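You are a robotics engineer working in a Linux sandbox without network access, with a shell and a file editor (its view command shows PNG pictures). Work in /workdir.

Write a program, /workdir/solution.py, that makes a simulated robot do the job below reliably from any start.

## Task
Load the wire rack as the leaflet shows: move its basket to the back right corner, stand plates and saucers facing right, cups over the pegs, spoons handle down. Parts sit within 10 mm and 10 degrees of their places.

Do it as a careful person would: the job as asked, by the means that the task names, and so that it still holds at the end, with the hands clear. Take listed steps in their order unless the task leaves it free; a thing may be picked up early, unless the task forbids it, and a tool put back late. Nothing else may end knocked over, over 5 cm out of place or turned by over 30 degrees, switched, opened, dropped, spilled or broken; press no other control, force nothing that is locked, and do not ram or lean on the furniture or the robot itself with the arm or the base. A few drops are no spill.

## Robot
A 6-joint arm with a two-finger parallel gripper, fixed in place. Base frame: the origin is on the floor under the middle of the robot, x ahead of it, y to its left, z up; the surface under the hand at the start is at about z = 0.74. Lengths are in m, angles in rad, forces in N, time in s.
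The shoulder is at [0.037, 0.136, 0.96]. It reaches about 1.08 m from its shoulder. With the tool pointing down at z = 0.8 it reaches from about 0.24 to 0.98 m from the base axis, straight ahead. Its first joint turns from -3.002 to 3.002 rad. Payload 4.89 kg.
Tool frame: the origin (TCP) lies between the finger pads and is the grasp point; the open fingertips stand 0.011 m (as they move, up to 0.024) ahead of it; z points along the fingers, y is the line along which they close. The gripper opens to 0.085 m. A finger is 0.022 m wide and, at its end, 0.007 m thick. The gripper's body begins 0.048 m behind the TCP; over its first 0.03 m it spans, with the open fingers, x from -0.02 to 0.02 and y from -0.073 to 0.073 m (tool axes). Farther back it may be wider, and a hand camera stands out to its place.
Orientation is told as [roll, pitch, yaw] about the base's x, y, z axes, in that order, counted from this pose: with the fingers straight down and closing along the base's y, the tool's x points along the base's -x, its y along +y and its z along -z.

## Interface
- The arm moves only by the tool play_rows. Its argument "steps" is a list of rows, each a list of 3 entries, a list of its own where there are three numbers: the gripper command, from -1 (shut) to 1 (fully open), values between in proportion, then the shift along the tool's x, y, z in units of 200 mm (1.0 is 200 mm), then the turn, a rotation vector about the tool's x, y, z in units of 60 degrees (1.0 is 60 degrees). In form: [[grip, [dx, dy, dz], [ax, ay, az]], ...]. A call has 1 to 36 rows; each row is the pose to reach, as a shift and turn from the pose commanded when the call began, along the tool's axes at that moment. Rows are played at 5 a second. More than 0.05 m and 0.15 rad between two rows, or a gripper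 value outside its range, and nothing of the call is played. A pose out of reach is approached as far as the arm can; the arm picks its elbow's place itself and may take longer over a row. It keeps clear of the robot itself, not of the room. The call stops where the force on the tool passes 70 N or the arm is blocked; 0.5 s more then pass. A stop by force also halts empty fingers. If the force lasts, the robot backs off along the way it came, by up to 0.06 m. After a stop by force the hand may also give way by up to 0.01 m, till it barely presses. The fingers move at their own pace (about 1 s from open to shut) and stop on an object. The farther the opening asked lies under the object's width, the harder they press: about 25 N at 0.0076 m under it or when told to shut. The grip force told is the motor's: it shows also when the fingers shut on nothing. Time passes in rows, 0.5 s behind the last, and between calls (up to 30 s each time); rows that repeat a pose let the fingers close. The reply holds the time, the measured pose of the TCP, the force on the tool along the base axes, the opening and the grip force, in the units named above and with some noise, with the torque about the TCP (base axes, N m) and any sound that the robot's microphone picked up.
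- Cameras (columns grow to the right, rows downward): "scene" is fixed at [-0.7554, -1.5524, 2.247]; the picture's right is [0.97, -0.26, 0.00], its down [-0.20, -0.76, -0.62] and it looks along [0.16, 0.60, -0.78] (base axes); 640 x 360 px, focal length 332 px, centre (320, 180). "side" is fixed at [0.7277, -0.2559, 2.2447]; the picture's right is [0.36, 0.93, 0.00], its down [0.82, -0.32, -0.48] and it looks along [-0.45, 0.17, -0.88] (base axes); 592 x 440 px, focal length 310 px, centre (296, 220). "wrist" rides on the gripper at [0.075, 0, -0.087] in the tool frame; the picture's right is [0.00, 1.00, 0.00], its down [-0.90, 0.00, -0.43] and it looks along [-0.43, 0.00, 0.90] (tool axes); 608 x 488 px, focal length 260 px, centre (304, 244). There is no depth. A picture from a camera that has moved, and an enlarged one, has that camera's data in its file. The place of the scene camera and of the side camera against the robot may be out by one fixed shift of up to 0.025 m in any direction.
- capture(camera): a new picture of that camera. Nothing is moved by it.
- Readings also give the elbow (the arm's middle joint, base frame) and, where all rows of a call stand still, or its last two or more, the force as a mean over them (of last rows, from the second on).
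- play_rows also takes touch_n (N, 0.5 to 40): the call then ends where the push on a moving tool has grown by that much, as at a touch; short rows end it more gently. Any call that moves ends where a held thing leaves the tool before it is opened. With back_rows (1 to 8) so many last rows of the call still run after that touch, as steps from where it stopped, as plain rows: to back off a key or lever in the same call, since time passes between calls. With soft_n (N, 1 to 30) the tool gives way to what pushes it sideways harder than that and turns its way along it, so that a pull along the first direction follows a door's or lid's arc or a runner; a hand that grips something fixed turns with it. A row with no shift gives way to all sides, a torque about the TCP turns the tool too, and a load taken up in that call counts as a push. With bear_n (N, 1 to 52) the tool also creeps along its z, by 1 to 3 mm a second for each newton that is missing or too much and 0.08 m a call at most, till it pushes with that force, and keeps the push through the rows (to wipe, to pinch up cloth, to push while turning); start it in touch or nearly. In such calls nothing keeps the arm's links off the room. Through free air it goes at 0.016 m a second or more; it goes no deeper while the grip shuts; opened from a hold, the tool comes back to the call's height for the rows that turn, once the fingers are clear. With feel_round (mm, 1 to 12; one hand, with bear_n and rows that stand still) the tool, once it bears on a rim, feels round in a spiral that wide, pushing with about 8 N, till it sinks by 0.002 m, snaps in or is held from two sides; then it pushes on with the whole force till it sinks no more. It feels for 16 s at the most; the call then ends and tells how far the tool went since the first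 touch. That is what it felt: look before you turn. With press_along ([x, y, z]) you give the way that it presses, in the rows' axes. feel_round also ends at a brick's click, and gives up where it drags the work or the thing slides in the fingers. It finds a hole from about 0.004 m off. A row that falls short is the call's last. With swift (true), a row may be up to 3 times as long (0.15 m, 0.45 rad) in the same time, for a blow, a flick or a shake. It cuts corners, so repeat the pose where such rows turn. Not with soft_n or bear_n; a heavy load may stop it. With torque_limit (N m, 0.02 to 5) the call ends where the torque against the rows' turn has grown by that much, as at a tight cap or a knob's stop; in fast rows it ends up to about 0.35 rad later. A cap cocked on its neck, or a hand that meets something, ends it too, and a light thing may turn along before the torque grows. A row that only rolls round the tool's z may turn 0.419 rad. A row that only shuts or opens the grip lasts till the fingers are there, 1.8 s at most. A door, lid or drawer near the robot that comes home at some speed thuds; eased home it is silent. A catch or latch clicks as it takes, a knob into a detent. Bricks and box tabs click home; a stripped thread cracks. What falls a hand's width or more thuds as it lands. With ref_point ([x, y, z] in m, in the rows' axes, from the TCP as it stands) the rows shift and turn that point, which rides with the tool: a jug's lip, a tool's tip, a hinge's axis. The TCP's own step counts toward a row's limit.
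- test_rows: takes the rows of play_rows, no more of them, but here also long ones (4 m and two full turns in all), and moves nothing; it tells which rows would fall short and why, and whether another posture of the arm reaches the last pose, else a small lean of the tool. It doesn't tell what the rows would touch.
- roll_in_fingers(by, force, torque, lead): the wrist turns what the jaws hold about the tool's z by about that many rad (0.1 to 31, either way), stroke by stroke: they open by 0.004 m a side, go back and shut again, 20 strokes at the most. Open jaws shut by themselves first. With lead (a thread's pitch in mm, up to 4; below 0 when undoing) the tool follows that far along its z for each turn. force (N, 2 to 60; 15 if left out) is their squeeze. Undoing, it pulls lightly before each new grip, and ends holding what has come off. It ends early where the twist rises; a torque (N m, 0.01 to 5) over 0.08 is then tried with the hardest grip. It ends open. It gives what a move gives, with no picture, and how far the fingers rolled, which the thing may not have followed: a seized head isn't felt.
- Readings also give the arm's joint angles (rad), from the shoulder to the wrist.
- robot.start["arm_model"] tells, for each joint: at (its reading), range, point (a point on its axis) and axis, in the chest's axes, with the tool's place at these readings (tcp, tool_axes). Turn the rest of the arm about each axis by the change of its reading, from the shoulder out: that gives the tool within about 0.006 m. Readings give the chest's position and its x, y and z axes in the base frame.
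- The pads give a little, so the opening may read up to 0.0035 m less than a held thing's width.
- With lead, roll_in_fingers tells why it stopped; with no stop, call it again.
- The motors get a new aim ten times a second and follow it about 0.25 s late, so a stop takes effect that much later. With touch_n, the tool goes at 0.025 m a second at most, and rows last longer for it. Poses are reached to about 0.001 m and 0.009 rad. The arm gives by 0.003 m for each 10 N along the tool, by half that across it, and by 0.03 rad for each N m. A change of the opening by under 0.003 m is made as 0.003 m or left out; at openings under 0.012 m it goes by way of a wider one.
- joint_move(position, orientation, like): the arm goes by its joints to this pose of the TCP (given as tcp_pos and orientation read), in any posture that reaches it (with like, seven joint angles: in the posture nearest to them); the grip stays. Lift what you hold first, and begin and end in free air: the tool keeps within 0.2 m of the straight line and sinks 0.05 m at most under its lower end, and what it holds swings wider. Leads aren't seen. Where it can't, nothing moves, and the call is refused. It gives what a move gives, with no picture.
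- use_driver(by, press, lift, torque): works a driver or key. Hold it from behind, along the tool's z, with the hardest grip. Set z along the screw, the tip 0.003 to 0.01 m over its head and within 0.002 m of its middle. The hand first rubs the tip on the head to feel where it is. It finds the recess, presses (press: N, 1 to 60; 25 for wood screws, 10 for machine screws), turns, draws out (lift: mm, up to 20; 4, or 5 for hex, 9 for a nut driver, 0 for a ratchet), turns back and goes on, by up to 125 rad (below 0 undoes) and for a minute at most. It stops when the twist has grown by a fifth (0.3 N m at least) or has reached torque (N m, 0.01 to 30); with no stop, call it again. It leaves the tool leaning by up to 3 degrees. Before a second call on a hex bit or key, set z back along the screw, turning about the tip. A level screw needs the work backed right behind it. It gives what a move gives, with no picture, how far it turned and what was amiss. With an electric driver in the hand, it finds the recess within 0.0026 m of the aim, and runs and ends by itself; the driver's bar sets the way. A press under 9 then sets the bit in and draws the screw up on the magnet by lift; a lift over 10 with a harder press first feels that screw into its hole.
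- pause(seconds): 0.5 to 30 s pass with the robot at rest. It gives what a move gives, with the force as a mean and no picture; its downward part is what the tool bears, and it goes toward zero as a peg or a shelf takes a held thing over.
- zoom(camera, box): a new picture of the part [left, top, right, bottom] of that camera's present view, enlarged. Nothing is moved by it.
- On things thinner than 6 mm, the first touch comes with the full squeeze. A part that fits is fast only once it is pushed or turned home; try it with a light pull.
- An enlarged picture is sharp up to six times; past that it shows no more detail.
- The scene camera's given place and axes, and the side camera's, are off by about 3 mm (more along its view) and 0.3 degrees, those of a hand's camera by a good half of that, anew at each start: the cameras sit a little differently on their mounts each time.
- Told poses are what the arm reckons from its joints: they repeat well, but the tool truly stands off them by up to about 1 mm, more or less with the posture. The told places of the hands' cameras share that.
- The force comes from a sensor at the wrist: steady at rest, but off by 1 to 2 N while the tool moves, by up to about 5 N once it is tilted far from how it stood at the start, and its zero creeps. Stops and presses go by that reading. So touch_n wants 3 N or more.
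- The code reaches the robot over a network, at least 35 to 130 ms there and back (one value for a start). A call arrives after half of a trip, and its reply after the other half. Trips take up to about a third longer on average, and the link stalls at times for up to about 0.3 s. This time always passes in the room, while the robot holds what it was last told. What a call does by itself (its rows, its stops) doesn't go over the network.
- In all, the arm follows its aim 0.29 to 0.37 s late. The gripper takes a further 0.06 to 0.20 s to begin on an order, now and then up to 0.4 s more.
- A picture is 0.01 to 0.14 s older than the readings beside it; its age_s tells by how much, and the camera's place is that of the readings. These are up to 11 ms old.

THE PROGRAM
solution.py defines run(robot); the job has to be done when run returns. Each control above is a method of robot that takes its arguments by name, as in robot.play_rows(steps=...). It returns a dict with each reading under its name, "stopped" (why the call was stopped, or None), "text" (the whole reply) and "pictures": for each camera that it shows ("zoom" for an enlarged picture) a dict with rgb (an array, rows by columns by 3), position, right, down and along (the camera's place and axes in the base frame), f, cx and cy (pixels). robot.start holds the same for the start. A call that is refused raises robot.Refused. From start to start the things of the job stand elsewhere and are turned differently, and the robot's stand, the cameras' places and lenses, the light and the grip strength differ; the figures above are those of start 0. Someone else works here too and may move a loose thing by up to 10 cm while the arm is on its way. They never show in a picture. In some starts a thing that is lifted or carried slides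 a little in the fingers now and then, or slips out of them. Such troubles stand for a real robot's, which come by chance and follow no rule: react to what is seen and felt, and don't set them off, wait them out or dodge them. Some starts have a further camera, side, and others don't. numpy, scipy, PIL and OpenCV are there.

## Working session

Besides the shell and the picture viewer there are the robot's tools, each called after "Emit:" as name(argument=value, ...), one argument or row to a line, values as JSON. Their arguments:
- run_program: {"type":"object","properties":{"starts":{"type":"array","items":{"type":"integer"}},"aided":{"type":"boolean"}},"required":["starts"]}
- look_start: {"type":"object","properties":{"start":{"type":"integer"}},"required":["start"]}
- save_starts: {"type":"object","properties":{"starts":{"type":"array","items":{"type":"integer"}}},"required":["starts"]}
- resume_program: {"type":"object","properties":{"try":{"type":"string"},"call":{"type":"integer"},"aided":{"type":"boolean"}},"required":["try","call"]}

Start 0 reads:
t: 0.0
tcp_pos: [0.4915, 0.2073, 1.0924]
orientation: [0.0, 0.0, 0.002]
ft_force: [0.0, 0.0, 0.0]
wrist_torque: [0.0, 0.0, 0.0]
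finger_gap: 0.0851
gripper_force: 0.0
joint angles: [0.164, -0.068, 0.0, 1.765, 1.695, 1.571, 0.162]
elbow: [0.03, 0.0019, 1.384]
chest position: [-0.0001, 0.0, 0.9599]
chest axes: [[1.0, 0.0, 0.0], [0.0, 1.0, 0.0], [0.0, 0.0, 1.0]]
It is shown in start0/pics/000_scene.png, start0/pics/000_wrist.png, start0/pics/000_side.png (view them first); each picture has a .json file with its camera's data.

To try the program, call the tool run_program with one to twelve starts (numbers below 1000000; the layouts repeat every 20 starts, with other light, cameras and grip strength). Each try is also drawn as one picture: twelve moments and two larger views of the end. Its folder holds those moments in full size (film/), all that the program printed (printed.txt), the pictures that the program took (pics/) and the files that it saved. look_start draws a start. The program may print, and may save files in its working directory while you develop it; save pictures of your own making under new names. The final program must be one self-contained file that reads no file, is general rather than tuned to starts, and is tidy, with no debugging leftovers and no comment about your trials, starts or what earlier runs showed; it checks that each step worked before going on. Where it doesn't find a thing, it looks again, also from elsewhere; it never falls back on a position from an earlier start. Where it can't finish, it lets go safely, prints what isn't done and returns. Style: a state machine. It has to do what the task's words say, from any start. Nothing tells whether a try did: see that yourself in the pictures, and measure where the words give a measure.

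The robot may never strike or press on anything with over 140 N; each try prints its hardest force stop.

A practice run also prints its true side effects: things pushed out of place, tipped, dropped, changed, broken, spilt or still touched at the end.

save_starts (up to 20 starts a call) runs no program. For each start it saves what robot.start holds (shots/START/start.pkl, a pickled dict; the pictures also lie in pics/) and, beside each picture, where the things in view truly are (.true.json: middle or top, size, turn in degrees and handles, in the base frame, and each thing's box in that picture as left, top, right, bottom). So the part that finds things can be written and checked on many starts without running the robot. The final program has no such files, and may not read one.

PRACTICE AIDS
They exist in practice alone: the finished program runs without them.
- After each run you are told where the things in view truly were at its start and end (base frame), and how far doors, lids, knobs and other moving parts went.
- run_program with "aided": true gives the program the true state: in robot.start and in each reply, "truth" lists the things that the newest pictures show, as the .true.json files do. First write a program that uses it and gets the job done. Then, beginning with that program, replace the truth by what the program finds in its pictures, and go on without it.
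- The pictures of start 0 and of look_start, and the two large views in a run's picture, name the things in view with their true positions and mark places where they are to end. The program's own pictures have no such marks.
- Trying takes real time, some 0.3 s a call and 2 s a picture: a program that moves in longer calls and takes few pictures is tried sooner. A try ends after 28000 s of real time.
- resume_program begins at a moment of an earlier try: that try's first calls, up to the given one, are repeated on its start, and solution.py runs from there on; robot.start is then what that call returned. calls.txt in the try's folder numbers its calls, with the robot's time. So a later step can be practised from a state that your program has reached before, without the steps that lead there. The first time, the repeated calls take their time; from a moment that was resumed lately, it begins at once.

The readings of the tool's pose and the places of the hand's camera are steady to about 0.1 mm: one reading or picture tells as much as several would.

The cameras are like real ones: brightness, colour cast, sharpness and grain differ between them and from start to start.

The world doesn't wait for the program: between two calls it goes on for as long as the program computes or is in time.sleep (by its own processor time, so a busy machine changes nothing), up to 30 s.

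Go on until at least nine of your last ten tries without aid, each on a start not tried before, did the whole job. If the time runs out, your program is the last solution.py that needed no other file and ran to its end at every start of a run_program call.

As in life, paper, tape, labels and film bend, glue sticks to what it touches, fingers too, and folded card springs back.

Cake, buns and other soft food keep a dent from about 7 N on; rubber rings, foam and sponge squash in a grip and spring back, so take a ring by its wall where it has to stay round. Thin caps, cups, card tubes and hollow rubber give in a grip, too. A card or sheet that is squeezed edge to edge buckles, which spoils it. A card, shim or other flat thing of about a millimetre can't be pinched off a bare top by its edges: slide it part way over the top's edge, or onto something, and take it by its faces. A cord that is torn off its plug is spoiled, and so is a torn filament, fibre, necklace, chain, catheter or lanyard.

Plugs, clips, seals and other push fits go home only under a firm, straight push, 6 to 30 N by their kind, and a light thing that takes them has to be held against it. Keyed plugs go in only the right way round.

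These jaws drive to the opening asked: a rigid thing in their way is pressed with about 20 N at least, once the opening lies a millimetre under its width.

```bash
cd /workdir; ls -laR . | head -50; cat start0/pics/*.json; nproc; free -g; python3 -c "import sys; print(sys.version)"; pip list 2>/dev/null
```

```text
.:
total 16
drwxr-xr-x  4 agent agent 4096 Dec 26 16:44 .
drwxr-xr-x 22 root  root  4096 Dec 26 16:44 ..
drwxr-xr-x  2 agent agent 4096 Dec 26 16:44 pics
drwxr-xr-x  3 agent agent 4096 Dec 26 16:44 start0

./pics:
total 8
drwxr-xr-x 2 agent agent 4096 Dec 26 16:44 .
drwxr-xr-x 4 agent agent 4096 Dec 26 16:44 ..

./start0:
total 12
drwxr-xr-x 3 agent agent 4096 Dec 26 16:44 .
drwxr-xr-x 4 agent agent 4096 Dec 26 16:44 ..
drwxr-xr-x 2 agent agent 4096 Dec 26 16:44 pics

./start0/pics:
total 1272
drwxr-xr-x 2 agent agent   4096 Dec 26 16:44 .
drwxr-xr-x 3 agent agent   4096 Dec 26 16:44 ..
-rw-r--r-- 1 agent agent    199 Jan  1  1970 000_scene.json
-rw-r--r-- 1 agent agent 358865 Jan  1  1970 000_scene.png
-rw-r--r-- 1 agent agent    197 Jan  1  1970 000_side.json
-rw-r--r-- 1 agent agent 464413 Jan  1  1970 000_side.png
-rw-r--r-- 1 agent agent    195 Jan  1  1970 000_wrist.json
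-rw-r--r-- 1 agent agent 451381 Jan  1  1970 000_wrist.png
{"position": [-0.7554, -1.5524, 2.247], "right": [0.9669, -0.2553, 0.0], "down": [-0.2003, -0.7584, -0.6203], "along": [0.1584, 0.5998, -0.7844], "f": 331.6, "cx": 320.0, "cy": 180.0, "age_s": 0.039}{"position": [0.7277, -0.2559, 2.2447], "right": [0.3623, 0.9321, 0.0], "down": [0.8179, -0.3179, -0.4796], "along": [-0.447, 0.1737, -0.8775], "f": 309.9, "cx": 296.0, "cy": 220.0, "age_s": 0.068}{"position": [0.4168, 0.2067, 1.1798], "right": [-0.0024, 1.0, 0.0007], "down": [0.9035, 0.0019, 0.4286], "along": [0.4286, 0.0017, -0.9035], "f": 259.6, "cx": 304.0, "cy": 244.0, "age_s": 0.053}2
               total        used        free      shared  buff/cache   available
Mem:               3           0           3           0           0           3
Swap:              0           0           0
3.13.15 (main, Aug  5 2026, 12:25:43) [GCC 15.3.0]
```

View /workdir/start0/pics/000_scene.png

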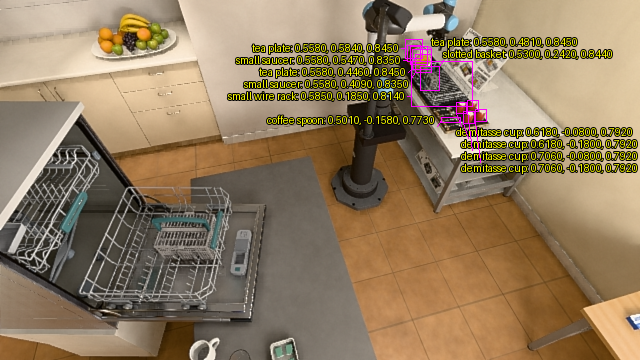

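View /workdir/start0/pics/000_wrist.png

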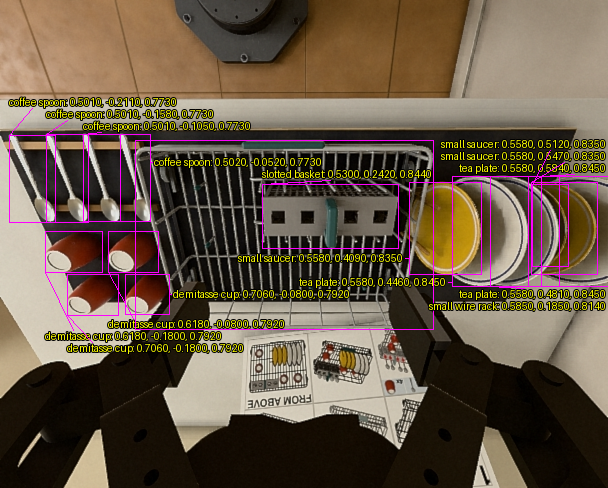

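View /workdir/start0/pics/000_side.png

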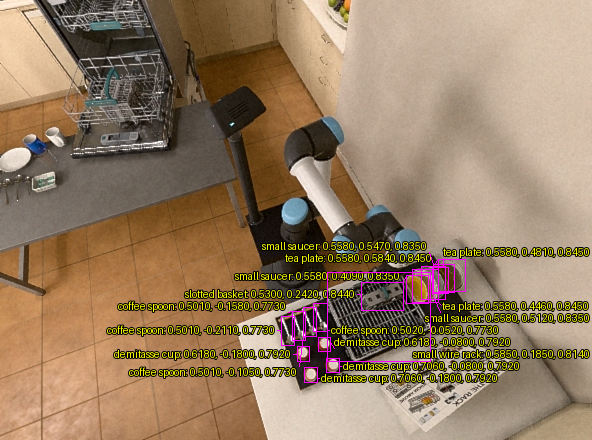

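Emit:
save_starts(
  starts=[0,1,2,3,4,5,6,7,8,9,10,11,12,13,14,15,16,17,18,19],
)

```text
shots/0: start.pkl, pics/000_scene.true.json, pics/000_wrist.true.json, pics/000_side.true.json
shots/1: start.pkl, pics/000_scene.true.json, pics/000_wrist.true.json, pics/000_side.true.json
shots/2: start.pkl, pics/000_scene.true.json, pics/000_wrist.true.json, pics/000_side.true.json
shots/3: start.pkl, pics/000_scene.true.json, pics/000_wrist.true.json, pics/000_side.true.json
shots/4: start.pkl, pics/000_scene.true.json, pics/000_wrist.true.json, pics/000_side.true.json
shots/5: start.pkl, pics/000_scene.true.json, pics/000_wrist.true.json, pics/000_side.true.json
shots/6: start.pkl, pics/000_scene.true.json, pics/000_wrist.true.json, pics/000_side.true.json
shots/7: start.pkl, pics/000_scene.true.json, pics/000_wrist.true.json, pics/000_side.true.json
shots/8: start.pkl, pics/000_scene.true.json, pics/000_wrist.true.json, pics/000_side.true.json
shots/9: start.pkl, pics/000_scene.true.json, pics/000_wrist.true.json, pics/000_side.true.json
shots/10: start.pkl, pics/000_scene.true.json, pics/000_wrist.true.json, pics/000_side.true.json
shots/11: start.pkl, pics/000_scene.true.json, pics/000_wrist.true.json, pics/000_side.true.json
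shots/12: start.pkl, pics/000_scene.true.json, pics/000_wrist.true.json, pics/000_side.true.json
shots/13: start.pkl, pics/000_scene.true.json, pics/000_wrist.true.json, pics/000_side.true.json
shots/14: start.pkl, pics/000_scene.true.json, pics/000_wrist.true.json, pics/000_side.true.json
shots/15: start.pkl, pics/000_scene.true.json, pics/000_wrist.true.json, pics/000_side.true.json
shots/16: start.pkl, pics/000_scene.true.json, pics/000_wrist.true.json, pics/000_side.true.json
shots/17: start.pkl, pics/000_scene.true.json, pics/000_wrist.true.json, pics/000_side.true.json
shots/18: start.pkl, pics/000_scene.true.json, pics/000_wrist.true.json, pics/000_side.true.json
shots/19: start.pkl, pics/000_scene.true.json, pics/000_wrist.true.json, pics/000_side.true.json
```

Emit:
look_start(
  start=1,
)

```text
t: 0.0
tcp_pos: [0.504, 0.2079, 1.0601]
orientation: [0.0, 0.002, -0.002]
ft_force: [0.0, 0.0, 0.0]
wrist_torque: [0.0, 0.0, 0.0]
finger_gap: 0.0853
gripper_force: 0.0
joint angles: [0.161, -0.026, 0.0, 1.81, 1.782, 1.571, 0.162]
elbow: [0.048, 0.005, 1.3851]
chest position: [-0.0002, 0.0, 0.96]
chest axes: [[1.0, 0.0, 0.0], [0.0, 1.0, 0.0], [0.0, 0.0, 1.0]]
pictures: runs/002_start1/pics/000_scene.png, runs/002_start1/pics/000_wrist.png, runs/002_start1/pics/000_side.png
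```

```bash
cd /workdir; ls -R shots/0 runs; cat shots/0/pics/000_wrist.true.json; echo; python3 -c "
import pickle
d=pickle.load(open('shots/0/start.pkl','rb'))
for k,v in d.items():
    if k!='pictures': print(k,v)
print({k:{a:(b if a!='rgb' else b.shape) for a,b in v.items()} for k,v in d['pictures'].items()})
import numpy, scipy, cv2, PIL
print(numpy.__version__, scipy.__version__, cv2.__version__, PIL.__version__)
"; which gcc cc g++ clang
```

```text
runs:
002_start1

runs/002_start1:
pics

runs/002_start1/pics:
000_scene.json
000_scene.png
000_side.json
000_side.png
000_wrist.json
000_wrist.png

shots/0:
pics
start.pkl

shots/0/pics:
000_scene.json
000_scene.png
000_scene.true.json
000_side.json
000_side.png
000_side.true.json
000_wrist.json
000_wrist.png
000_wrist.true.json
{"time_s": 0.0, "things": [{"name": "slotted basket", "centre": [0.53, 0.242, 0.844], "size": [0.17, 0.052, 0.124], "yaw": -90.0, "tilt": 0, "foot_top_z": [0.782, 0.906], "box": [262, 184, 398, 248]}, {"name": "tea plate", "centre": [0.558, 0.446, 0.845], "size": [0.15, 0.15, 0.015], "yaw": -90.0, "tilt": 74, "foot_top_z": [0.771, 0.92], "box": [452, 176, 528, 286]}, {"name": "tea plate", "centre": [0.558, 0.584, 0.845], "size": [0.15, 0.15, 0.015], "yaw": -90.0, "tilt": 74, "foot_top_z": [0.771, 0.92], "box": [541, 176, 608, 286]}, {"name": "tea plate", "centre": [0.558, 0.481, 0.845], "size": [0.15, 0.15, 0.015], "yaw": -90.0, "tilt": 74, "foot_top_z": [0.771, 0.92], "box": [490, 176, 559, 286]}, {"name": "small saucer", "centre": [0.558, 0.409, 0.835], "size": [0.13, 0.13, 0.015], "yaw": -90.0, "tilt": 75, "foot_top_z": [0.77, 0.899], "box": [409, 182, 481, 274]}, {"name": "small saucer", "centre": [0.558, 0.547, 0.835], "size": [0.13, 0.13, 0.015], "yaw": -90.0, "tilt": 75, "foot_top_z":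 [0.77, 0.899], "box": [531, 182, 597, 274]}, {"name": "small saucer", "centre": [0.558, 0.512, 0.835], "size": [0.13, 0.13, 0.015], "yaw": -90.0, "tilt": 75, "foot_top_z": [0.77, 0.899], "box": [532, 184, 568, 266]}, {"name": "demitasse cup", "centre": [0.618, -0.08, 0.792], "size": [0.056, 0.056, 0.06], "yaw": -90.0, "tilt": 0, "foot_top_z": [0.762, 0.822], "box": [108, 231, 158, 272]}, {"name": "coffee spoon", "centre": [0.502, -0.052, 0.773], "size": [0.133, 0.027, 0.007], "yaw": 0.0, "tilt": 0, "foot_top_z": [0.77, 0.777], "box": [120, 134, 150, 221]}, {"name": "demitasse cup", "centre": [0.618, -0.18, 0.792], "size": [0.056, 0.056, 0.06], "yaw": -90.0, "tilt": 0, "foot_top_z": [0.762, 0.822], "box": [45, 231, 102, 272]}, {"name": "coffee spoon", "centre": [0.501, -0.105, 0.773], "size": [0.133, 0.027, 0.007], "yaw": 0.0, "tilt": 0, "foot_top_z": [0.77, 0.777], "box": [83, 134, 120, 221]}, {"name": "demitasse cup", "centre": [0.706, -0.08, 0.792], "size": [0.056, 0.056, 0.06], "yaw": -90.0, "tilt": 0, "foot_top_z": [0.762, 0.822], "box": [125, 274, 169, 314]}, {"name": "coffee spoon", "centre": [0.501, -0.158, 0.773], "size": [0.133, 0.027, 0.007], "yaw": 0.0, "tilt": 0, "foot_top_z": [0.77, 0.777], "box": [46, 134, 88, 222]}, {"name": "demitasse cup", "centre": [0.706, -0.18, 0.792], "size": [0.056, 0.056, 0.06], "yaw": -90.0, "tilt": 0, "foot_top_z": [0.762, 0.822], "box": [67, 274, 118, 315]}, {"name": "coffee spoon", "centre": [0.501, -0.211, 0.773], "size": [0.133, 0.027, 0.007], "yaw": 0.0, "tilt": 0, "foot_top_z": [0.77, 0.777], "box": [9, 135, 55, 222]}, {"name": "small wire rack", "centre": [0.585, 0.185, 0.814], "size": [0.374, 0.29, 0.104], "yaw": -90.0, "tilt": 0, "foot_top_z": [0.762, 0.866], "box": [135, 140, 433, 329]}]}
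stopped None
text t: 0.0
tcp_pos: [0.4915, 0.2073, 1.0924]
orientation: [0.0, 0.0, 0.002]
ft_force: [0.0, 0.0, 0.0]
wrist_torque: [0.0, 0.0, 0.0]
finger_gap: 0.0851
gripper_force: 0.0
joint angles: [0.164, -0.068, 0.0, 1.765, 1.695, 1.571, 0.162]
elbow: [0.03, 0.0019, 1.384]
chest position: [-0.0001, 0.0, 0.9599]
chest axes: [[1.0, 0.0, 0.0], [0.0, 1.0, 0.0], [0.0, 0.0, 1.0]]
t 0.0
tcp_pos [0.4915, 0.2073, 1.0924]
orientation [0.0, 0.0, 0.002]
ft_force [0.0, 0.0, 0.0]
wrist_torque [0.0, 0.0, 0.0]
finger_gap 0.0851
gripper_force 0.0
joint angles [0.164, -0.068, 0.0, 1.765, 1.695, 1.571, 0.162]
elbow [0.03, 0.0019, 1.384]
chest position [-0.0001, 0.0, 0.9599]
chest axes [[1.0, 0.0, 0.0], [0.0, 1.0, 0.0], [0.0, 0.0, 1.0]]
arm_model {'at': [0.16406, -0.06859, 0.0, 1.76505, 1.69559, 1.57149, 0.16249], 'range': [[-2.96706, 2.96706], [-1.65806, 1.95477], [0.0, 0.0], [0.03491, 2.86234], [-1.15192, 4.76475], [-2.96706, 2.96706], [-3.05433, 3.05433]], 'point': [[0.06, 0.0, 0.0], [0.0375, 0.1361, 0.0], [0.0375, 0.1361, 0.0], [0.0301, 0.0022, 0.424], [0.4138, 0.0657, 0.3749], [0.3931, 0.191, 0.3749], [0.4917, 0.2072, 0.2748]], 'axis': [[0.0, 0.0, 1.0], [-0.1633, 0.9866, 0.0], [0.0, 0.0, 0.0], [-0.1633, 0.9866, 0.0], [0.1633, -0.9866, 0.0], [-0.9866, -0.1633, 0.0009], [-0.0008, -0.0008, -1.0]], 'slides': [False, False, False, False, False, False, False], 'tcp': [0.4915, 0.2071, 0.1327], 'tool_axes': [[-1.0, -0.0016, 0.0008], [-0.0016, 1.0, -0.0008], [-0.0008, -0.0008, -1.0]]}
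{'scene': {'position': array([-0.7554, -1.5524,  2.247 ]), 'right': array([ 0.9669, -0.2553,  0.    ]), 'down': array([-0.2003, -0.7584, -0.6203]), 'along': array([ 0.1584,  0.5998, -0.7844]), 'f': 331.6, 'cx': 320.0, 'cy': 180.0, 'age_s': 0.039, 'rgb': (360, 640, 3)}, 'wrist': {'position': array([0.4168, 0.2067, 1.1798]), 'right': array([-2.4e-03,  1.0e+00,  7.0e-04]), 'down': array([0.9035, 0.0019, 0.4286]), 'along': array([ 0.4286,  0.0017, -0.9035]), 'f': 259.6, 'cx': 304.0, 'cy': 244.0, 'age_s': 0.053, 'rgb': (488, 608, 3)}, 'side': {'position': array([ 0.7277, -0.2559,  2.2447]), 'right': array([0.3623, 0.9321, 0.    ]), 'down': array([ 0.8179, -0.3179, -0.4796]), 'along': array([-0.447 ,  0.1737, -0.8775]), 'f': 309.9, 'cx': 296.0, 'cy': 220.0, 'age_s': 0.068, 'rgb': (440, 592, 3)}}
2.3.5 1.16.1 4.12.0 12.3.0which: no gcc in (/usr/local/sbin:/usr/local/bin:/usr/sbin:/usr/bin:/sbin:/bin)
which: no cc in (/usr/local/sbin:/usr/local/bin:/usr/sbin:/usr/bin:/sbin:/bin)
which: no g++ in (/usr/local/sbin:/usr/local/bin:/usr/sbin:/usr/bin:/sbin:/bin)
which: no clang in (/usr/local/sbin:/usr/local/bin:/usr/sbin:/usr/bin:/sbin:/bin)
```

View /workdir/runs/002_start1/pics/000_wrist.png

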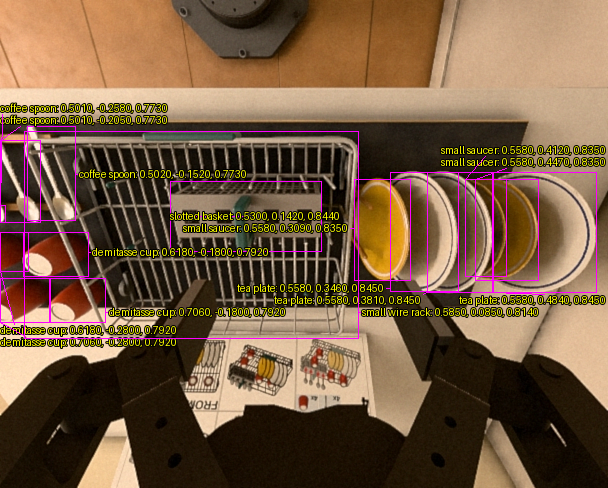

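```bash
cd /workdir; python3 -c "
import json,pickle,glob
for s in range(20):
    d=pickle.load(open(f'shots/{s}/start.pkl','rb'))
    th={}
    for f in glob.glob(f'shots/{s}/pics/*.true.json'):
        for t in json.load(open(f))['things']:
            th[(t['name'],tuple(t['centre']))]=t
    print('START',s,d['tcp_pos'],d['orientation'],d['chest position'],list(d['pictures']), d['pictures']['wrist']['f'], d['pictures']['wrist']['rgb'].shape)
    for k in sorted(th):
        t=th[k]
        print('   ',t['name'],t['centre'],t['size'],t['yaw'],t['tilt'],t['foot_top_z'])
" > layouts.txt; grep -E "START|rack|basket" layouts.txt; head -60 layouts.txt
```

```text
START 0 [0.4915, 0.2073, 1.0924] [0.0, 0.0, 0.002] [-0.0001, 0.0, 0.9599] ['scene', 'wrist', 'side'] 259.6 (488, 608, 3)
    slotted basket [0.53, 0.242, 0.844] [0.17, 0.052, 0.124] -90.0 0 [0.782, 0.906]
    small wire rack [0.585, 0.185, 0.814] [0.374, 0.29, 0.104] -90.0 0 [0.762, 0.866]
START 1 [0.504, 0.2079, 1.0601] [0.0, 0.002, -0.002] [-0.0002, 0.0, 0.96] ['scene', 'wrist', 'side'] 259.6 (488, 608, 3)
    slotted basket [0.53, 0.142, 0.844] [0.17, 0.052, 0.124] -90.0 0 [0.782, 0.906]
    small wire rack [0.585, 0.085, 0.814] [0.374, 0.29, 0.104] -90.0 0 [0.762, 0.866]
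START 2 [0.3899, -0.2788, 1.0443] [0.0, 0.001, 0.0] [-0.0, 0.0001, 0.96] ['scene', 'wrist', 'side'] 259.6 (488, 608, 3)
    slotted basket [0.63, 0.092, 0.844] [0.17, 0.052, 0.124] -90.0 0 [0.782, 0.906]
START 3 [0.5661, -0.1031, 1.0826] [-0.002, 0.0, 0.0] [0.0, 0.0001, 0.9601] ['scene', 'wrist', 'side'] 259.6 (488, 608, 3)
    slotted basket [0.53, 0.292, 0.844] [0.17, 0.052, 0.124] -90.0 0 [0.782, 0.906]
    small wire rack [0.585, 0.235, 0.814] [0.374, 0.29, 0.104] -90.0 0 [0.762, 0.866]
START 4 [0.3765, 0.2183, 1.1489] [0.0, 0.0, 0.002] [0.0001, -0.0001, 0.9601] ['scene', 'wrist', 'side'] 259.6 (488, 608, 3)
    slotted basket [0.53, 0.192, 0.844] [0.17, 0.052, 0.124] -90.0 0 [0.782, 0.906]
    small wire rack [0.585, 0.135, 0.814] [0.374, 0.29, 0.104] -90.0 0 [0.762, 0.866]
START 5 [0.4334, 0.3128, 1.1297] [-0.003, 0.002, 0.0] [0.0001, -0.0001, 0.9599] ['scene', 'wrist', 'side'] 259.6 (488, 608, 3)
    slotted basket [0.63, 0.092, 0.844] [0.17, 0.052, 0.124] -90.0 0 [0.782, 0.906]
START 6 [0.279, 0.447, 1.1492] [-0.002, -0.003, -0.002] [0.0002, -0.0001, 0.9601] ['scene', 'wrist', 'side'] 259.6 (488, 608, 3)
    slotted basket [0.239, 0.44, 0.844] [0.17, 0.052, 0.124] -45.0 0 [0.782, 0.906]
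    small wire rack [0.318, 0.439, 0.814] [0.374, 0.29, 0.104] -45.0 0 [0.762, 0.866]
START 7 [0.4289, 0.225, 1.0588] [0.0, 0.0, 0.002] [0.0, 0.0, 0.9601] ['scene', 'wrist', 'side'] 259.6 (488, 608, 3)
    slotted basket [0.58, 0.142, 0.844] [0.17, 0.052, 0.124] -90.0 0 [0.782, 0.906]
    small wire rack [0.635, 0.085, 0.814] [0.374, 0.29, 0.104] -90.0 0 [0.762, 0.866]
START 8 [0.4413, 0.4687, 1.0453] [0.0, 0.002, 0.002] [-0.0, -0.0001, 0.9601] ['scene', 'wrist', 'side'] 259.6 (488, 608, 3)
    slotted basket [0.53, 0.192, 0.844] [0.17, 0.052, 0.124] -90.0 0 [0.782, 0.906]
    small wire rack [0.585, 0.135, 0.814] [0.374, 0.29, 0.104] -90.0 0 [0.762, 0.866]
START 9 [0.373, 0.4855, 1.0505] [0.0, 0.0, 0.0] [0.0001, 0.0001, 0.9599] ['scene', 'wrist', 'side'] 259.6 (488, 608, 3)
    slotted basket [0.53, 0.242, 0.844] [0.17, 0.052, 0.124] -90.0 0 [0.782, 0.906]
    small wire rack [0.585, 0.185, 0.814] [0.374, 0.29, 0.104] -90.0 0 [0.762, 0.866]
START 10 [0.3334, 0.5173, 1.0843] [0.0, 0.0, 0.0] [-0.0002, 0.0001, 0.9599] ['scene', 'wrist', 'side'] 259.6 (488, 608, 3)
    slotted basket [0.53, 0.242, 0.844] [0.17, 0.052, 0.124] -90.0 0 [0.782, 0.906]
START 11 [0.4903, 0.0988, 1.1427] [0.0, 0.0, 0.002] [-0.0001, -0.0, 0.96] ['scene', 'wrist', 'side'] 259.6 (488, 608, 3)
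    slotted basket [0.58, 0.292, 0.844] [0.17, 0.052, 0.124] -90.0 0 [0.782, 0.906]
    small wire rack [0.635, 0.235, 0.814] [0.374, 0.29, 0.104] -90.0 0 [0.762, 0.866]
START 12 [0.4064, 0.3257, 1.0532] [-0.001, 0.0, 0.0] [0.0, 0.0001, 0.96] ['scene', 'wrist', 'side'] 259.6 (488, 608, 3)
    slotted basket [0.53, 0.192, 0.844] [0.17, 0.052, 0.124] -90.0 0 [0.782, 0.906]
    small wire rack [0.585, 0.135, 0.814] [0.374, 0.29, 0.104] -90.0 0 [0.762, 0.866]
START 13 [0.5368, 0.3563, 1.1002] [0.0, -0.002, 0.0] [0.0, 0.0, 0.96] ['scene', 'wrist', 'side'] 259.6 (488, 608, 3)
    slotted basket [0.58, 0.142, 0.844] [0.17, 0.052, 0.124] -90.0 0 [0.782, 0.906]
    small wire rack [0.635, 0.085, 0.814] [0.374, 0.29, 0.104] -90.0 0 [0.762, 0.866]
START 14 [0.3835, 0.2007, 1.1308] [0.0, -0.002, 0.0] [-0.0, -0.0, 0.96] ['scene', 'wrist', 'side'] 259.6 (488, 608, 3)
    slotted basket [0.48, 0.242, 0.844] [0.17, 0.052, 0.124] -90.0 0 [0.782, 0.906]
    small wire rack [0.535, 0.185, 0.814] [0.374, 0.29, 0.104] -90.0 0 [0.762, 0.866]
START 15 [0.342, 0.3811, 1.0727] [0.0, 0.002, 0.0] [0.0001, -0.0, 0.96] ['scene', 'wrist', 'side'] 259.6 (488, 608, 3)
    slotted basket [0.68, 0.192, 0.844] [0.17, 0.052, 0.124] -90.0 0 [0.782, 0.906]
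START 16 [0.5825, -0.0446, 1.1108] [0.0, 0.0, 0.0] [-0.0, -0.0001, 0.9602] ['scene', 'wrist', 'side'] 259.6 (488, 608, 3)
    rack kit board [0.588, 0.185, 0.796] [0.86, 0.32, 0.112] -90.0 0 [0.74, 0.852]
    slotted basket [0.53, 0.242, 0.844] [0.17, 0.052, 0.124] -90.0 0 [0.782, 0.906]
    small wire rack [0.585, 0.185, 0.814] [0.374, 0.29, 0.104] -90.0 0 [0.762, 0.866]
START 17 [0.5413, 0.1461, 1.0911] [0.0, 0.0, 0.0] [0.0, 0.0003, 0.9601] ['scene', 'wrist', 'side'] 259.6 (488, 608, 3)
    slotted basket [0.53, 0.192, 0.844] [0.17, 0.052, 0.124] -90.0 0 [0.782, 0.906]
    small wire rack [0.585, 0.135, 0.814] [0.374, 0.29, 0.104] -90.0 0 [0.762, 0.866]
START 18 [0.6417, -0.0676, 1.0506] [0.0, 0.0, 0.001] [0.0001, 0.0001, 0.9601] ['scene', 'wrist', 'side'] 259.6 (488, 608, 3)
    slotted basket [0.58, 0.242, 0.844] [0.17, 0.052, 0.124] -90.0 0 [0.782, 0.906]
    small wire rack [0.635, 0.185, 0.814] [0.374, 0.29, 0.104] -90.0 0 [0.762, 0.866]
START 19 [0.3502, 0.3306, 1.1324] [0.0, 0.0, 0.0] [0.0001, 0.0001, 0.96] ['scene', 'wrist', 'side'] 259.6 (488, 608, 3)
    slotted basket [0.63, 0.142, 0.844] [0.17, 0.052, 0.124] -90.0 0 [0.782, 0.906]
START 0 [0.4915, 0.2073, 1.0924] [0.0, 0.0, 0.002] [-0.0001, 0.0, 0.9599] ['scene', 'wrist', 'side'] 259.6 (488, 608, 3)
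    coffee spoon [0.501, -0.211, 0.773] [0.133, 0.027, 0.007] 0.0 0 [0.77, 0.777]
    coffee spoon [0.501, -0.158, 0.773] [0.133, 0.027, 0.007] 0.0 0 [0.77, 0.777]
    coffee spoon [0.501, -0.105, 0.773] [0.133, 0.027, 0.007] 0.0 0 [0.77, 0.777]
    coffee spoon [0.502, -0.052, 0.773] [0.133, 0.027, 0.007] 0.0 0 [0.77, 0.777]
    demitasse cup [0.618, -0.18, 0.792] [0.056, 0.056, 0.06] -90.0 0 [0.762, 0.822]
    demitasse cup [0.618, -0.08, 0.792] [0.056, 0.056, 0.06] -90.0 0 [0.762, 0.822]
    demitasse cup [0.706, -0.18, 0.792] [0.056, 0.056, 0.06] -90.0 0 [0.762, 0.822]
    demitasse cup [0.706, -0.08, 0.792] [0.056, 0.056, 0.06] -90.0 0 [0.762, 0.822]
    slotted basket [0.53, 0.242, 0.844] [0.17, 0.052, 0.124] -90.0 0 [0.782, 0.906]
    small saucer [0.558, 0.409, 0.835] [0.13, 0.13, 0.015] -90.0 75 [0.77, 0.899]
    small saucer [0.558, 0.512, 0.835] [0.13, 0.13, 0.015] -90.0 75 [0.77, 0.899]
    small saucer [0.558, 0.547, 0.835] [0.13, 0.13, 0.015] -90.0 75 [0.77, 0.899]
    small wire rack [0.585, 0.185, 0.814] [0.374, 0.29, 0.104] -90.0 0 [0.762, 0.866]
    tea plate [0.558, 0.446, 0.845] [0.15, 0.15, 0.015] -90.0 74 [0.771, 0.92]
    tea plate [0.558, 0.481, 0.845] [0.15, 0.15, 0.015] -90.0 74 [0.771, 0.92]
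    tea plate [0.558, 0.584, 0.845] [0.15, 0.15, 0.015] -90.0 74 [0.771, 0.92]
START 1 [0.504, 0.2079, 1.0601] [0.0, 0.002, -0.002] [-0.0002, 0.0, 0.96] ['scene', 'wrist', 'side'] 259.6 (488, 608, 3)
    coffee spoon [0.501, -0.311, 0.773] [0.133, 0.027, 0.007] 0.0 0 [0.77, 0.777]
    coffee spoon [0.501, -0.258, 0.773] [0.133, 0.027, 0.007] 0.0 0 [0.77, 0.777]
    coffee spoon [0.501, -0.205, 0.773] [0.133, 0.027, 0.007] 0.0 0 [0.77, 0.777]
    coffee spoon [0.502, -0.152, 0.773] [0.133, 0.027, 0.007] 0.0 0 [0.77, 0.777]
    demitasse cup [0.618, -0.28, 0.792] [0.056, 0.056, 0.06] -90.0 0 [0.762, 0.822]
    demitasse cup [0.618, -0.18, 0.792] [0.056, 0.056, 0.06] -90.0 0 [0.762, 0.822]
    demitasse cup [0.706, -0.28, 0.792] [0.056, 0.056, 0.06] -90.0 0 [0.762, 0.822]
    demitasse cup [0.706, -0.18, 0.792] [0.056, 0.056, 0.06] -90.0 0 [0.762, 0.822]
    slotted basket [0.53, 0.142, 0.844] [0.17, 0.052, 0.124] -90.0 0 [0.782, 0.906]
    small saucer [0.558, 0.309, 0.835] [0.13, 0.13, 0.015] -90.0 75 [0.77, 0.899]
    small saucer [0.558, 0.412, 0.835] [0.13, 0.13, 0.015] -90.0 75 [0.77, 0.899]
    small saucer [0.558, 0.447, 0.835] [0.13, 0.13, 0.015] -90.0 75 [0.77, 0.899]
    small wire rack [0.585, 0.085, 0.814] [0.374, 0.29, 0.104] -90.0 0 [0.762, 0.866]
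    tea plate [0.558, 0.346, 0.845] [0.15, 0.15, 0.015] -90.0 74 [0.771, 0.92]
    tea plate [0.558, 0.381, 0.845] [0.15, 0.15, 0.015] -90.0 74 [0.771, 0.92]
    tea plate [0.558, 0.484, 0.845] [0.15, 0.15, 0.015] -90.0 74 [0.771, 0.92]
START 2 [0.3899, -0.2788, 1.0443] [0.0, 0.001, 0.0] [-0.0, 0.0001, 0.96] ['scene', 'wrist', 'side'] 259.6 (488, 608, 3)
    coffee spoon [0.602, -0.361, 0.773] [0.133, 0.027, 0.007] 0.0 0 [0.77, 0.777]
    coffee spoon [0.602, -0.308, 0.773] [0.133, 0.027, 0.007] 0.0 0 [0.77, 0.777]
    coffee spoon [0.602, -0.255, 0.773] [0.133, 0.027, 0.007] 0.0 0 [0.77, 0.777]
    coffee spoon [0.602, -0.202, 0.773] [0.133, 0.027, 0.007] 0.0 0 [0.77, 0.777]
    demitasse cup [0.718, -0.33, 0.792] [0.056, 0.056, 0.06] -90.0 0 [0.762, 0.822]
    demitasse cup [0.718, -0.23, 0.792] [0.056, 0.056, 0.06] -90.0 0 [0.762, 0.822]
    demitasse cup [0.806, -0.33, 0.792] [0.056, 0.056, 0.06] -90.0 0 [0.762, 0.822]
    demitasse cup [0.806, -0.23, 0.792] [0.056, 0.056, 0.06] -90.0 0 [0.762, 0.822]
    slotted basket [0.63, 0.092, 0.844] [0.17, 0.052, 0.124] -90.0 0 [0.782, 0.906]
    small saucer [0.658, 0.259, 0.835] [0.13, 0.13, 0.015] -90.0 75 [0.77, 0.899]
    small saucer [0.658, 0.397, 0.835] [0.13, 0.13, 0.015] -90.0 75 [0.77, 0.899]
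    tea plate [0.658, 0.296, 0.845] [0.15, 0.15, 0.015] -90.0 74 [0.771, 0.92]
    tea plate [0.658, 0.331, 0.845] [0.15, 0.15, 0.015] -90.0 74 [0.771, 0.92]
    tea plate [0.658, 0.434, 0.845] [0.15, 0.15, 0.015] -90.0 74 [0.771, 0.92]
START 3 [0.5661, -0.1031, 1.0826] [-0.002, 0.0, 0.0] [0.0, 0.0001, 0.9601] ['scene', 'wrist', 'side'] 259.6 (488, 608, 3)
    coffee spoon [0.502, -0.161, 0.773] [0.133, 0.027, 0.007] 0.0 0 [0.77, 0.777]
    coffee spoon [0.502, -0.108, 0.773] [0.133, 0.027, 0.007] 0.0 0 [0.77, 0.777]
    coffee spoon [0.502, -0.055, 0.773] [0.133, 0.027, 0.007] 0.0 0 [0.77, 0.777]
    coffee spoon [0.502, -0.002, 0.773] [0.133, 0.027, 0.007] 0.0 0 [0.77, 0.777]
    demitasse cup [0.618, -0.13, 0.792] [0.056, 0.056, 0.06] -90.0 0 [0.762, 0.822]
    demitasse cup [0.618, -0.03, 0.792] [0.056, 0.056, 0.06] -90.0 0 [0.762, 0.822]
    demitasse cup [0.706, -0.13, 0.792] [0.056, 0.056, 0.06] -90.0 0 [0.762, 0.822]
    demitasse cup [0.706, -0.03, 0.792] [0.056, 0.056, 0.06] -90.0 0 [0.762, 0.822]
    slotted basket [0.53, 0.292, 0.844] [0.17, 0.052, 0.124] -90.0 0 [0.782, 0.906]
    small saucer [0.558, 0.459, 0.835] [0.13, 0.13, 0.015] -90.0 75 [0.77, 0.899]
```

```bash
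cd /workdir; python3 -c "
from PIL import Image
for k in range(2):
    im=Image.new('RGB',(608*3,488*3))
    for i in range(9):
        s=k*9+i
        im.paste(Image.open(f'shots/{s}/pics/000_wrist.png'),((i%3)*608,(i//3)*488))
    im.save(f'/tmp/m{k}.png')
"
```

```text
(no output)
```

View /tmp/m0.png

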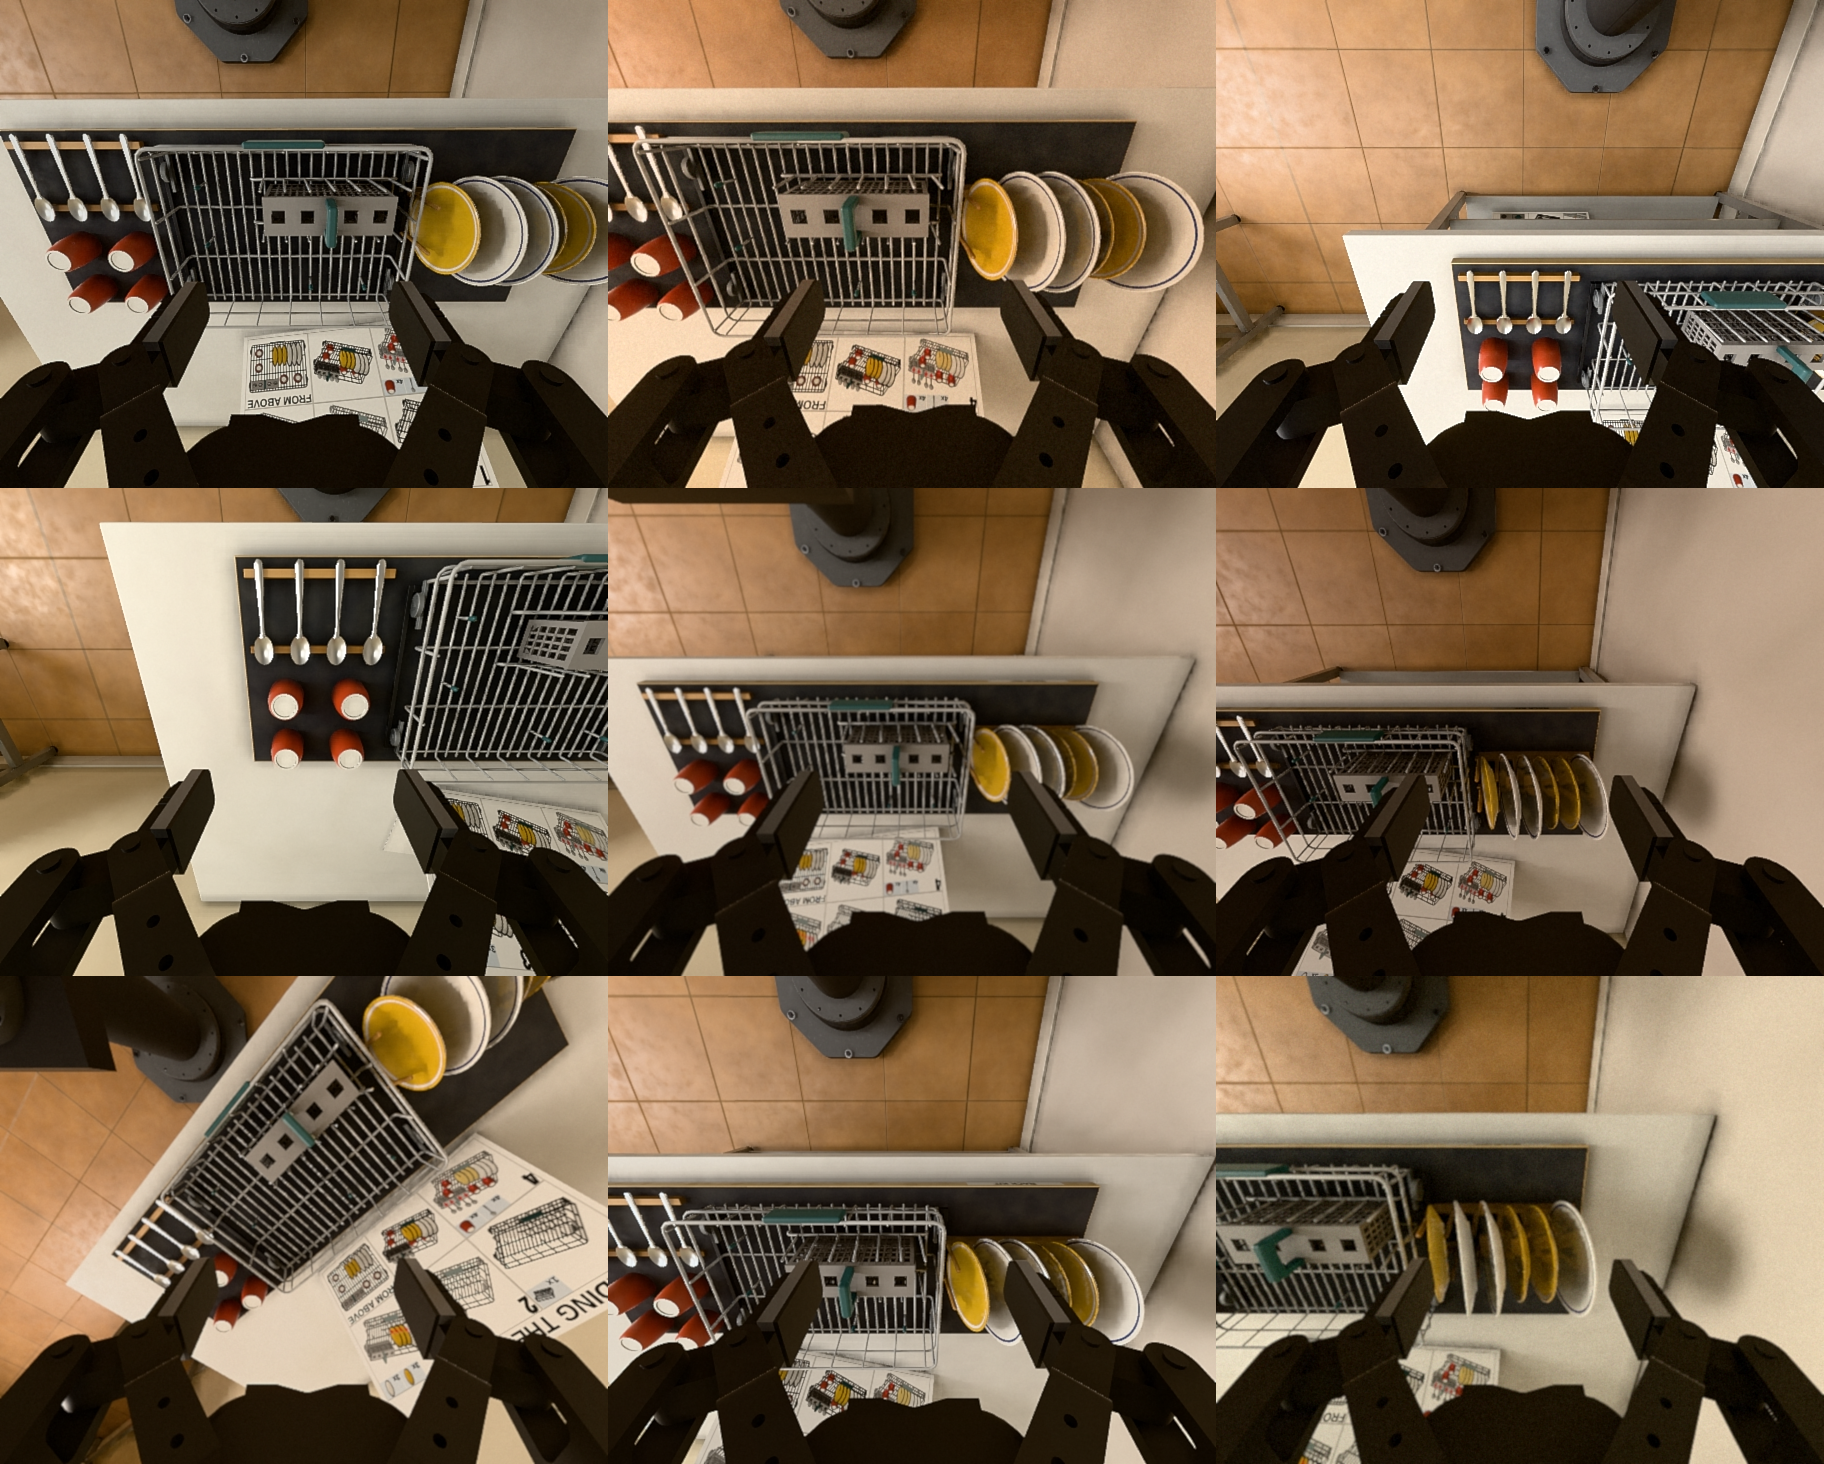

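```bash
cd /workdir; mkdir -p dev; cat > dev/lib0.py <<'EOF'
import numpy as np, pickle
from scipy.spatial.transform import Rotation as Rot
R0 = np.diag([-1.0, 1.0, -1.0])
def R_of(o):
    return Rot.from_euler('xyz', o).as_matrix() @ R0
def o_of(R):
    return Rot.from_matrix(R @ R0.T).as_euler('xyz')
class Arm:
    def __init__(s, robot):
        s.r = robot; s.last = robot.start
        s.p = np.array(robot.start['tcp_pos'], float); s.R = R_of(robot.start['orientation']); s.g = 1.0
    def move(s, p=None, R=None, g=None, step=0.045, rstep=0.14, hold=0, **kw):
        p = s.p if p is None else np.array(p, float); R = s.R if R is None else R
        g = s.g if g is None else g
        while True:
            d = s.R.T @ (p - s.p); rv = Rot.from_matrix(s.R.T @ R).as_rotvec()
            n = max(1, int(np.ceil(max(np.linalg.norm(d) / step, np.linalg.norm(rv) / rstep))))
            m = min(n, 36 - hold)
            rows = [[g, list(d * (i + 1) / n / 0.2), list(rv * (i + 1) / n / (np.pi / 3))] for i in range(m)]
            rows += [rows[-1]] * hold
            s.last = s.r.play_rows(steps=rows, **kw)
            s.g = g
            if s.last['stopped']:
                print('stopped', s.last['text'])
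                s.p = np.array(s.last['tcp_pos'], float); s.R = R_of(s.last['orientation'])
                return s.last
            s.p = s.p + s.R @ d * m / n; s.R = s.R @ Rot.from_rotvec(rv * m / n).as_matrix()
            if m == n: return s.last
EOF
cat dev/lib0.py > solution.py; cat >> solution.py <<'EOF'
def run(robot):
    a = Arm(robot)
    shots = {}
    def snap(name, box=None):
        r = robot.capture(camera='wrist') if box is None else robot.zoom(camera='wrist', box=box)
        print(name, r['text'])
        shots[name] = r
    # leaflet
    r = a.move([0.65, 0.2, 1.1], R_of([0, -0.7, 0]))
    print(r['text'], r.keys(), list(r['pictures']))
    snap('leaf0')
    a.move([0.62, 0.2, 1.1], R_of([0, 0, np.pi/2]))
    snap('a')
    a.move([0.62, 0.2, 1.1], R_of([0, 0, np.pi*0.95]))
    snap('b')
    a.move([0.66, 0.2, 1.1], R_of([0, -0.3, 0]) @ Rot.from_rotvec([0,0,-np.pi*0.95]).as_matrix())
    snap('c')
    snap('c1', [100, 0, 500, 320])
    pickle.dump(shots, open('shots.pkl', 'wb'))
EOF
```

```text
(no output)
```

Emit:
run_program(
  starts=[0],
  aided=true,
)

```text
start 0: the program ran to its end; ended at 10 s after 9 calls; force stops 0; side effects: none; picture: runs/003_start0/film.png
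truly, at the start (base frame, m): slotted basket middle [0.53, 0.242, 0.844], turned -90.0 degrees; tea plate middle [0.558, 0.446, 0.845], turned -90.0 degrees; tea plate middle [0.558, 0.584, 0.845], turned -90.0 degrees; tea plate middle [0.558, 0.481, 0.845], turned -90.0 degrees; small saucer middle [0.558, 0.409, 0.835], turned -90.0 degrees; small saucer middle [0.558, 0.547, 0.835], turned -90.0 degrees; small saucer middle [0.558, 0.512, 0.835], turned -90.0 degrees; demitasse cup middle [0.618, -0.08, 0.792], turned -90.0 degrees; coffee spoon middle [0.502, -0.052, 0.773], turned 0.0 degrees; demitasse cup middle [0.618, -0.18, 0.792], turned -90.0 degrees; coffee spoon middle [0.501, -0.105, 0.773], turned 0.0 degrees; demitasse cup middle [0.706, -0.08, 0.792], turned -90.0 degrees; coffee spoon middle [0.501, -0.158, 0.773], turned 0.0 degrees; demitasse cup middle [0.706, -0.18, 0.792], turned -90.0 degrees; coffee spoon middle [0.501, -0.211, 0.773], turned 0.0 degrees; small wire rack middle [0.585, 0.185, 0.814], turned -90.0 degrees
truly, at the end (base frame, m): slotted basket middle [0.53, 0.242, 0.844], turned -90.0 degrees; tea plate middle [0.558, 0.446, 0.845], turned -90.0 degrees; tea plate middle [0.558, 0.584, 0.845], turned -90.0 degrees; tea plate middle [0.558, 0.481, 0.845], turned -90.0 degrees; small saucer middle [0.558, 0.409, 0.835], turned -90.0 degrees; small saucer middle [0.558, 0.547, 0.835], turned -90.0 degrees; small saucer middle [0.558, 0.512, 0.835], turned -90.0 degrees; demitasse cup middle [0.618, -0.08, 0.792], turned -90.0 degrees; coffee spoon middle [0.502, -0.052, 0.773], turned 0.0 degrees; demitasse cup middle [0.618, -0.18, 0.792], turned -90.0 degrees; coffee spoon middle [0.501, -0.105, 0.773], turned 0.0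 degrees; demitasse cup middle [0.706, -0.08, 0.792], turned -90.0 degrees; coffee spoon middle [0.501, -0.158, 0.773], turned 0.0 degrees; demitasse cup middle [0.706, -0.18, 0.792], turned -90.0 degrees; coffee spoon middle [0.501, -0.211, 0.773], turned 0.0 degrees; small wire rack middle [0.585, 0.185, 0.814], turned -90.0 degrees
t: 2.0
tcp_pos: [0.6492, 0.1993, 1.1004]
orientation: [-0.002, -0.693, 0.003]
ft_force: [-0.6, 0.9, 0.7]
wrist_torque: [-0.08, -0.02, -0.09]
finger_gap: 0.0851
gripper_force: 0.1
joint angles: [0.147, 0.058, 0.0, 1.937, 2.683, 1.663, 0.11]
elbow: [0.083, 0.01, 1.3841]
joints allow a turn about the tool's z of: [2.793, -3.142]
chest position: [-0.0001, 0.0, 0.9599]
chest axes: [[1.0, 0.0, 0.0], [0.0, 1.0, 0.0], [0.0, 0.0, 1.0]] dict_keys(['stopped', 'text', 't', 'tcp_pos', 'orientation', 'ft_force', 'wrist_torque', 'finger_gap', 'gripper_force', 'joint angles', 'elbow', "joints allow a turn about the tool's z of", 'chest position', 'chest axes', 'truth', 'pictures']) []
leaf0 taken
a taken
b taken
c taken
c1 1.52 times; it has an f, cx and cy of its own
```

```bash
cd /workdir; ls -R runs/003_start0; cat runs/003_start0/calls.txt
```

```text
runs/003_start0:
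calls.txt
film
film.png
pics
printed.txt
shots.pkl
solution.py

runs/003_start0/film:
00_0s.png
01_0s.png
02_0s.png
03_5s.png
04_5s.png
05_5s.png
06_5s.png
07_5s.png
08_5s.png
09_10s.png
10_10s.png
11_10s.png

runs/003_start0/pics:
000_scene.json
000_scene.png
000_side.json
000_side.png
000_wrist.json
000_wrist.png
002_wrist.json
002_wrist.png
005_wrist.json
005_wrist.png
007_wrist.json
007_wrist.png
009_wrist.json
009_wrist.png
010_zoom.json
010_zoom.png
1 2.0 s play_rows
2 2.0 s capture
3 5.4 s play_rows
4 5.5 s capture
5 8.6 s play_rows
6 8.7 s capture
7 10.1 s play_rows
8 10.1 s capture
9 10.2 s zoom
```

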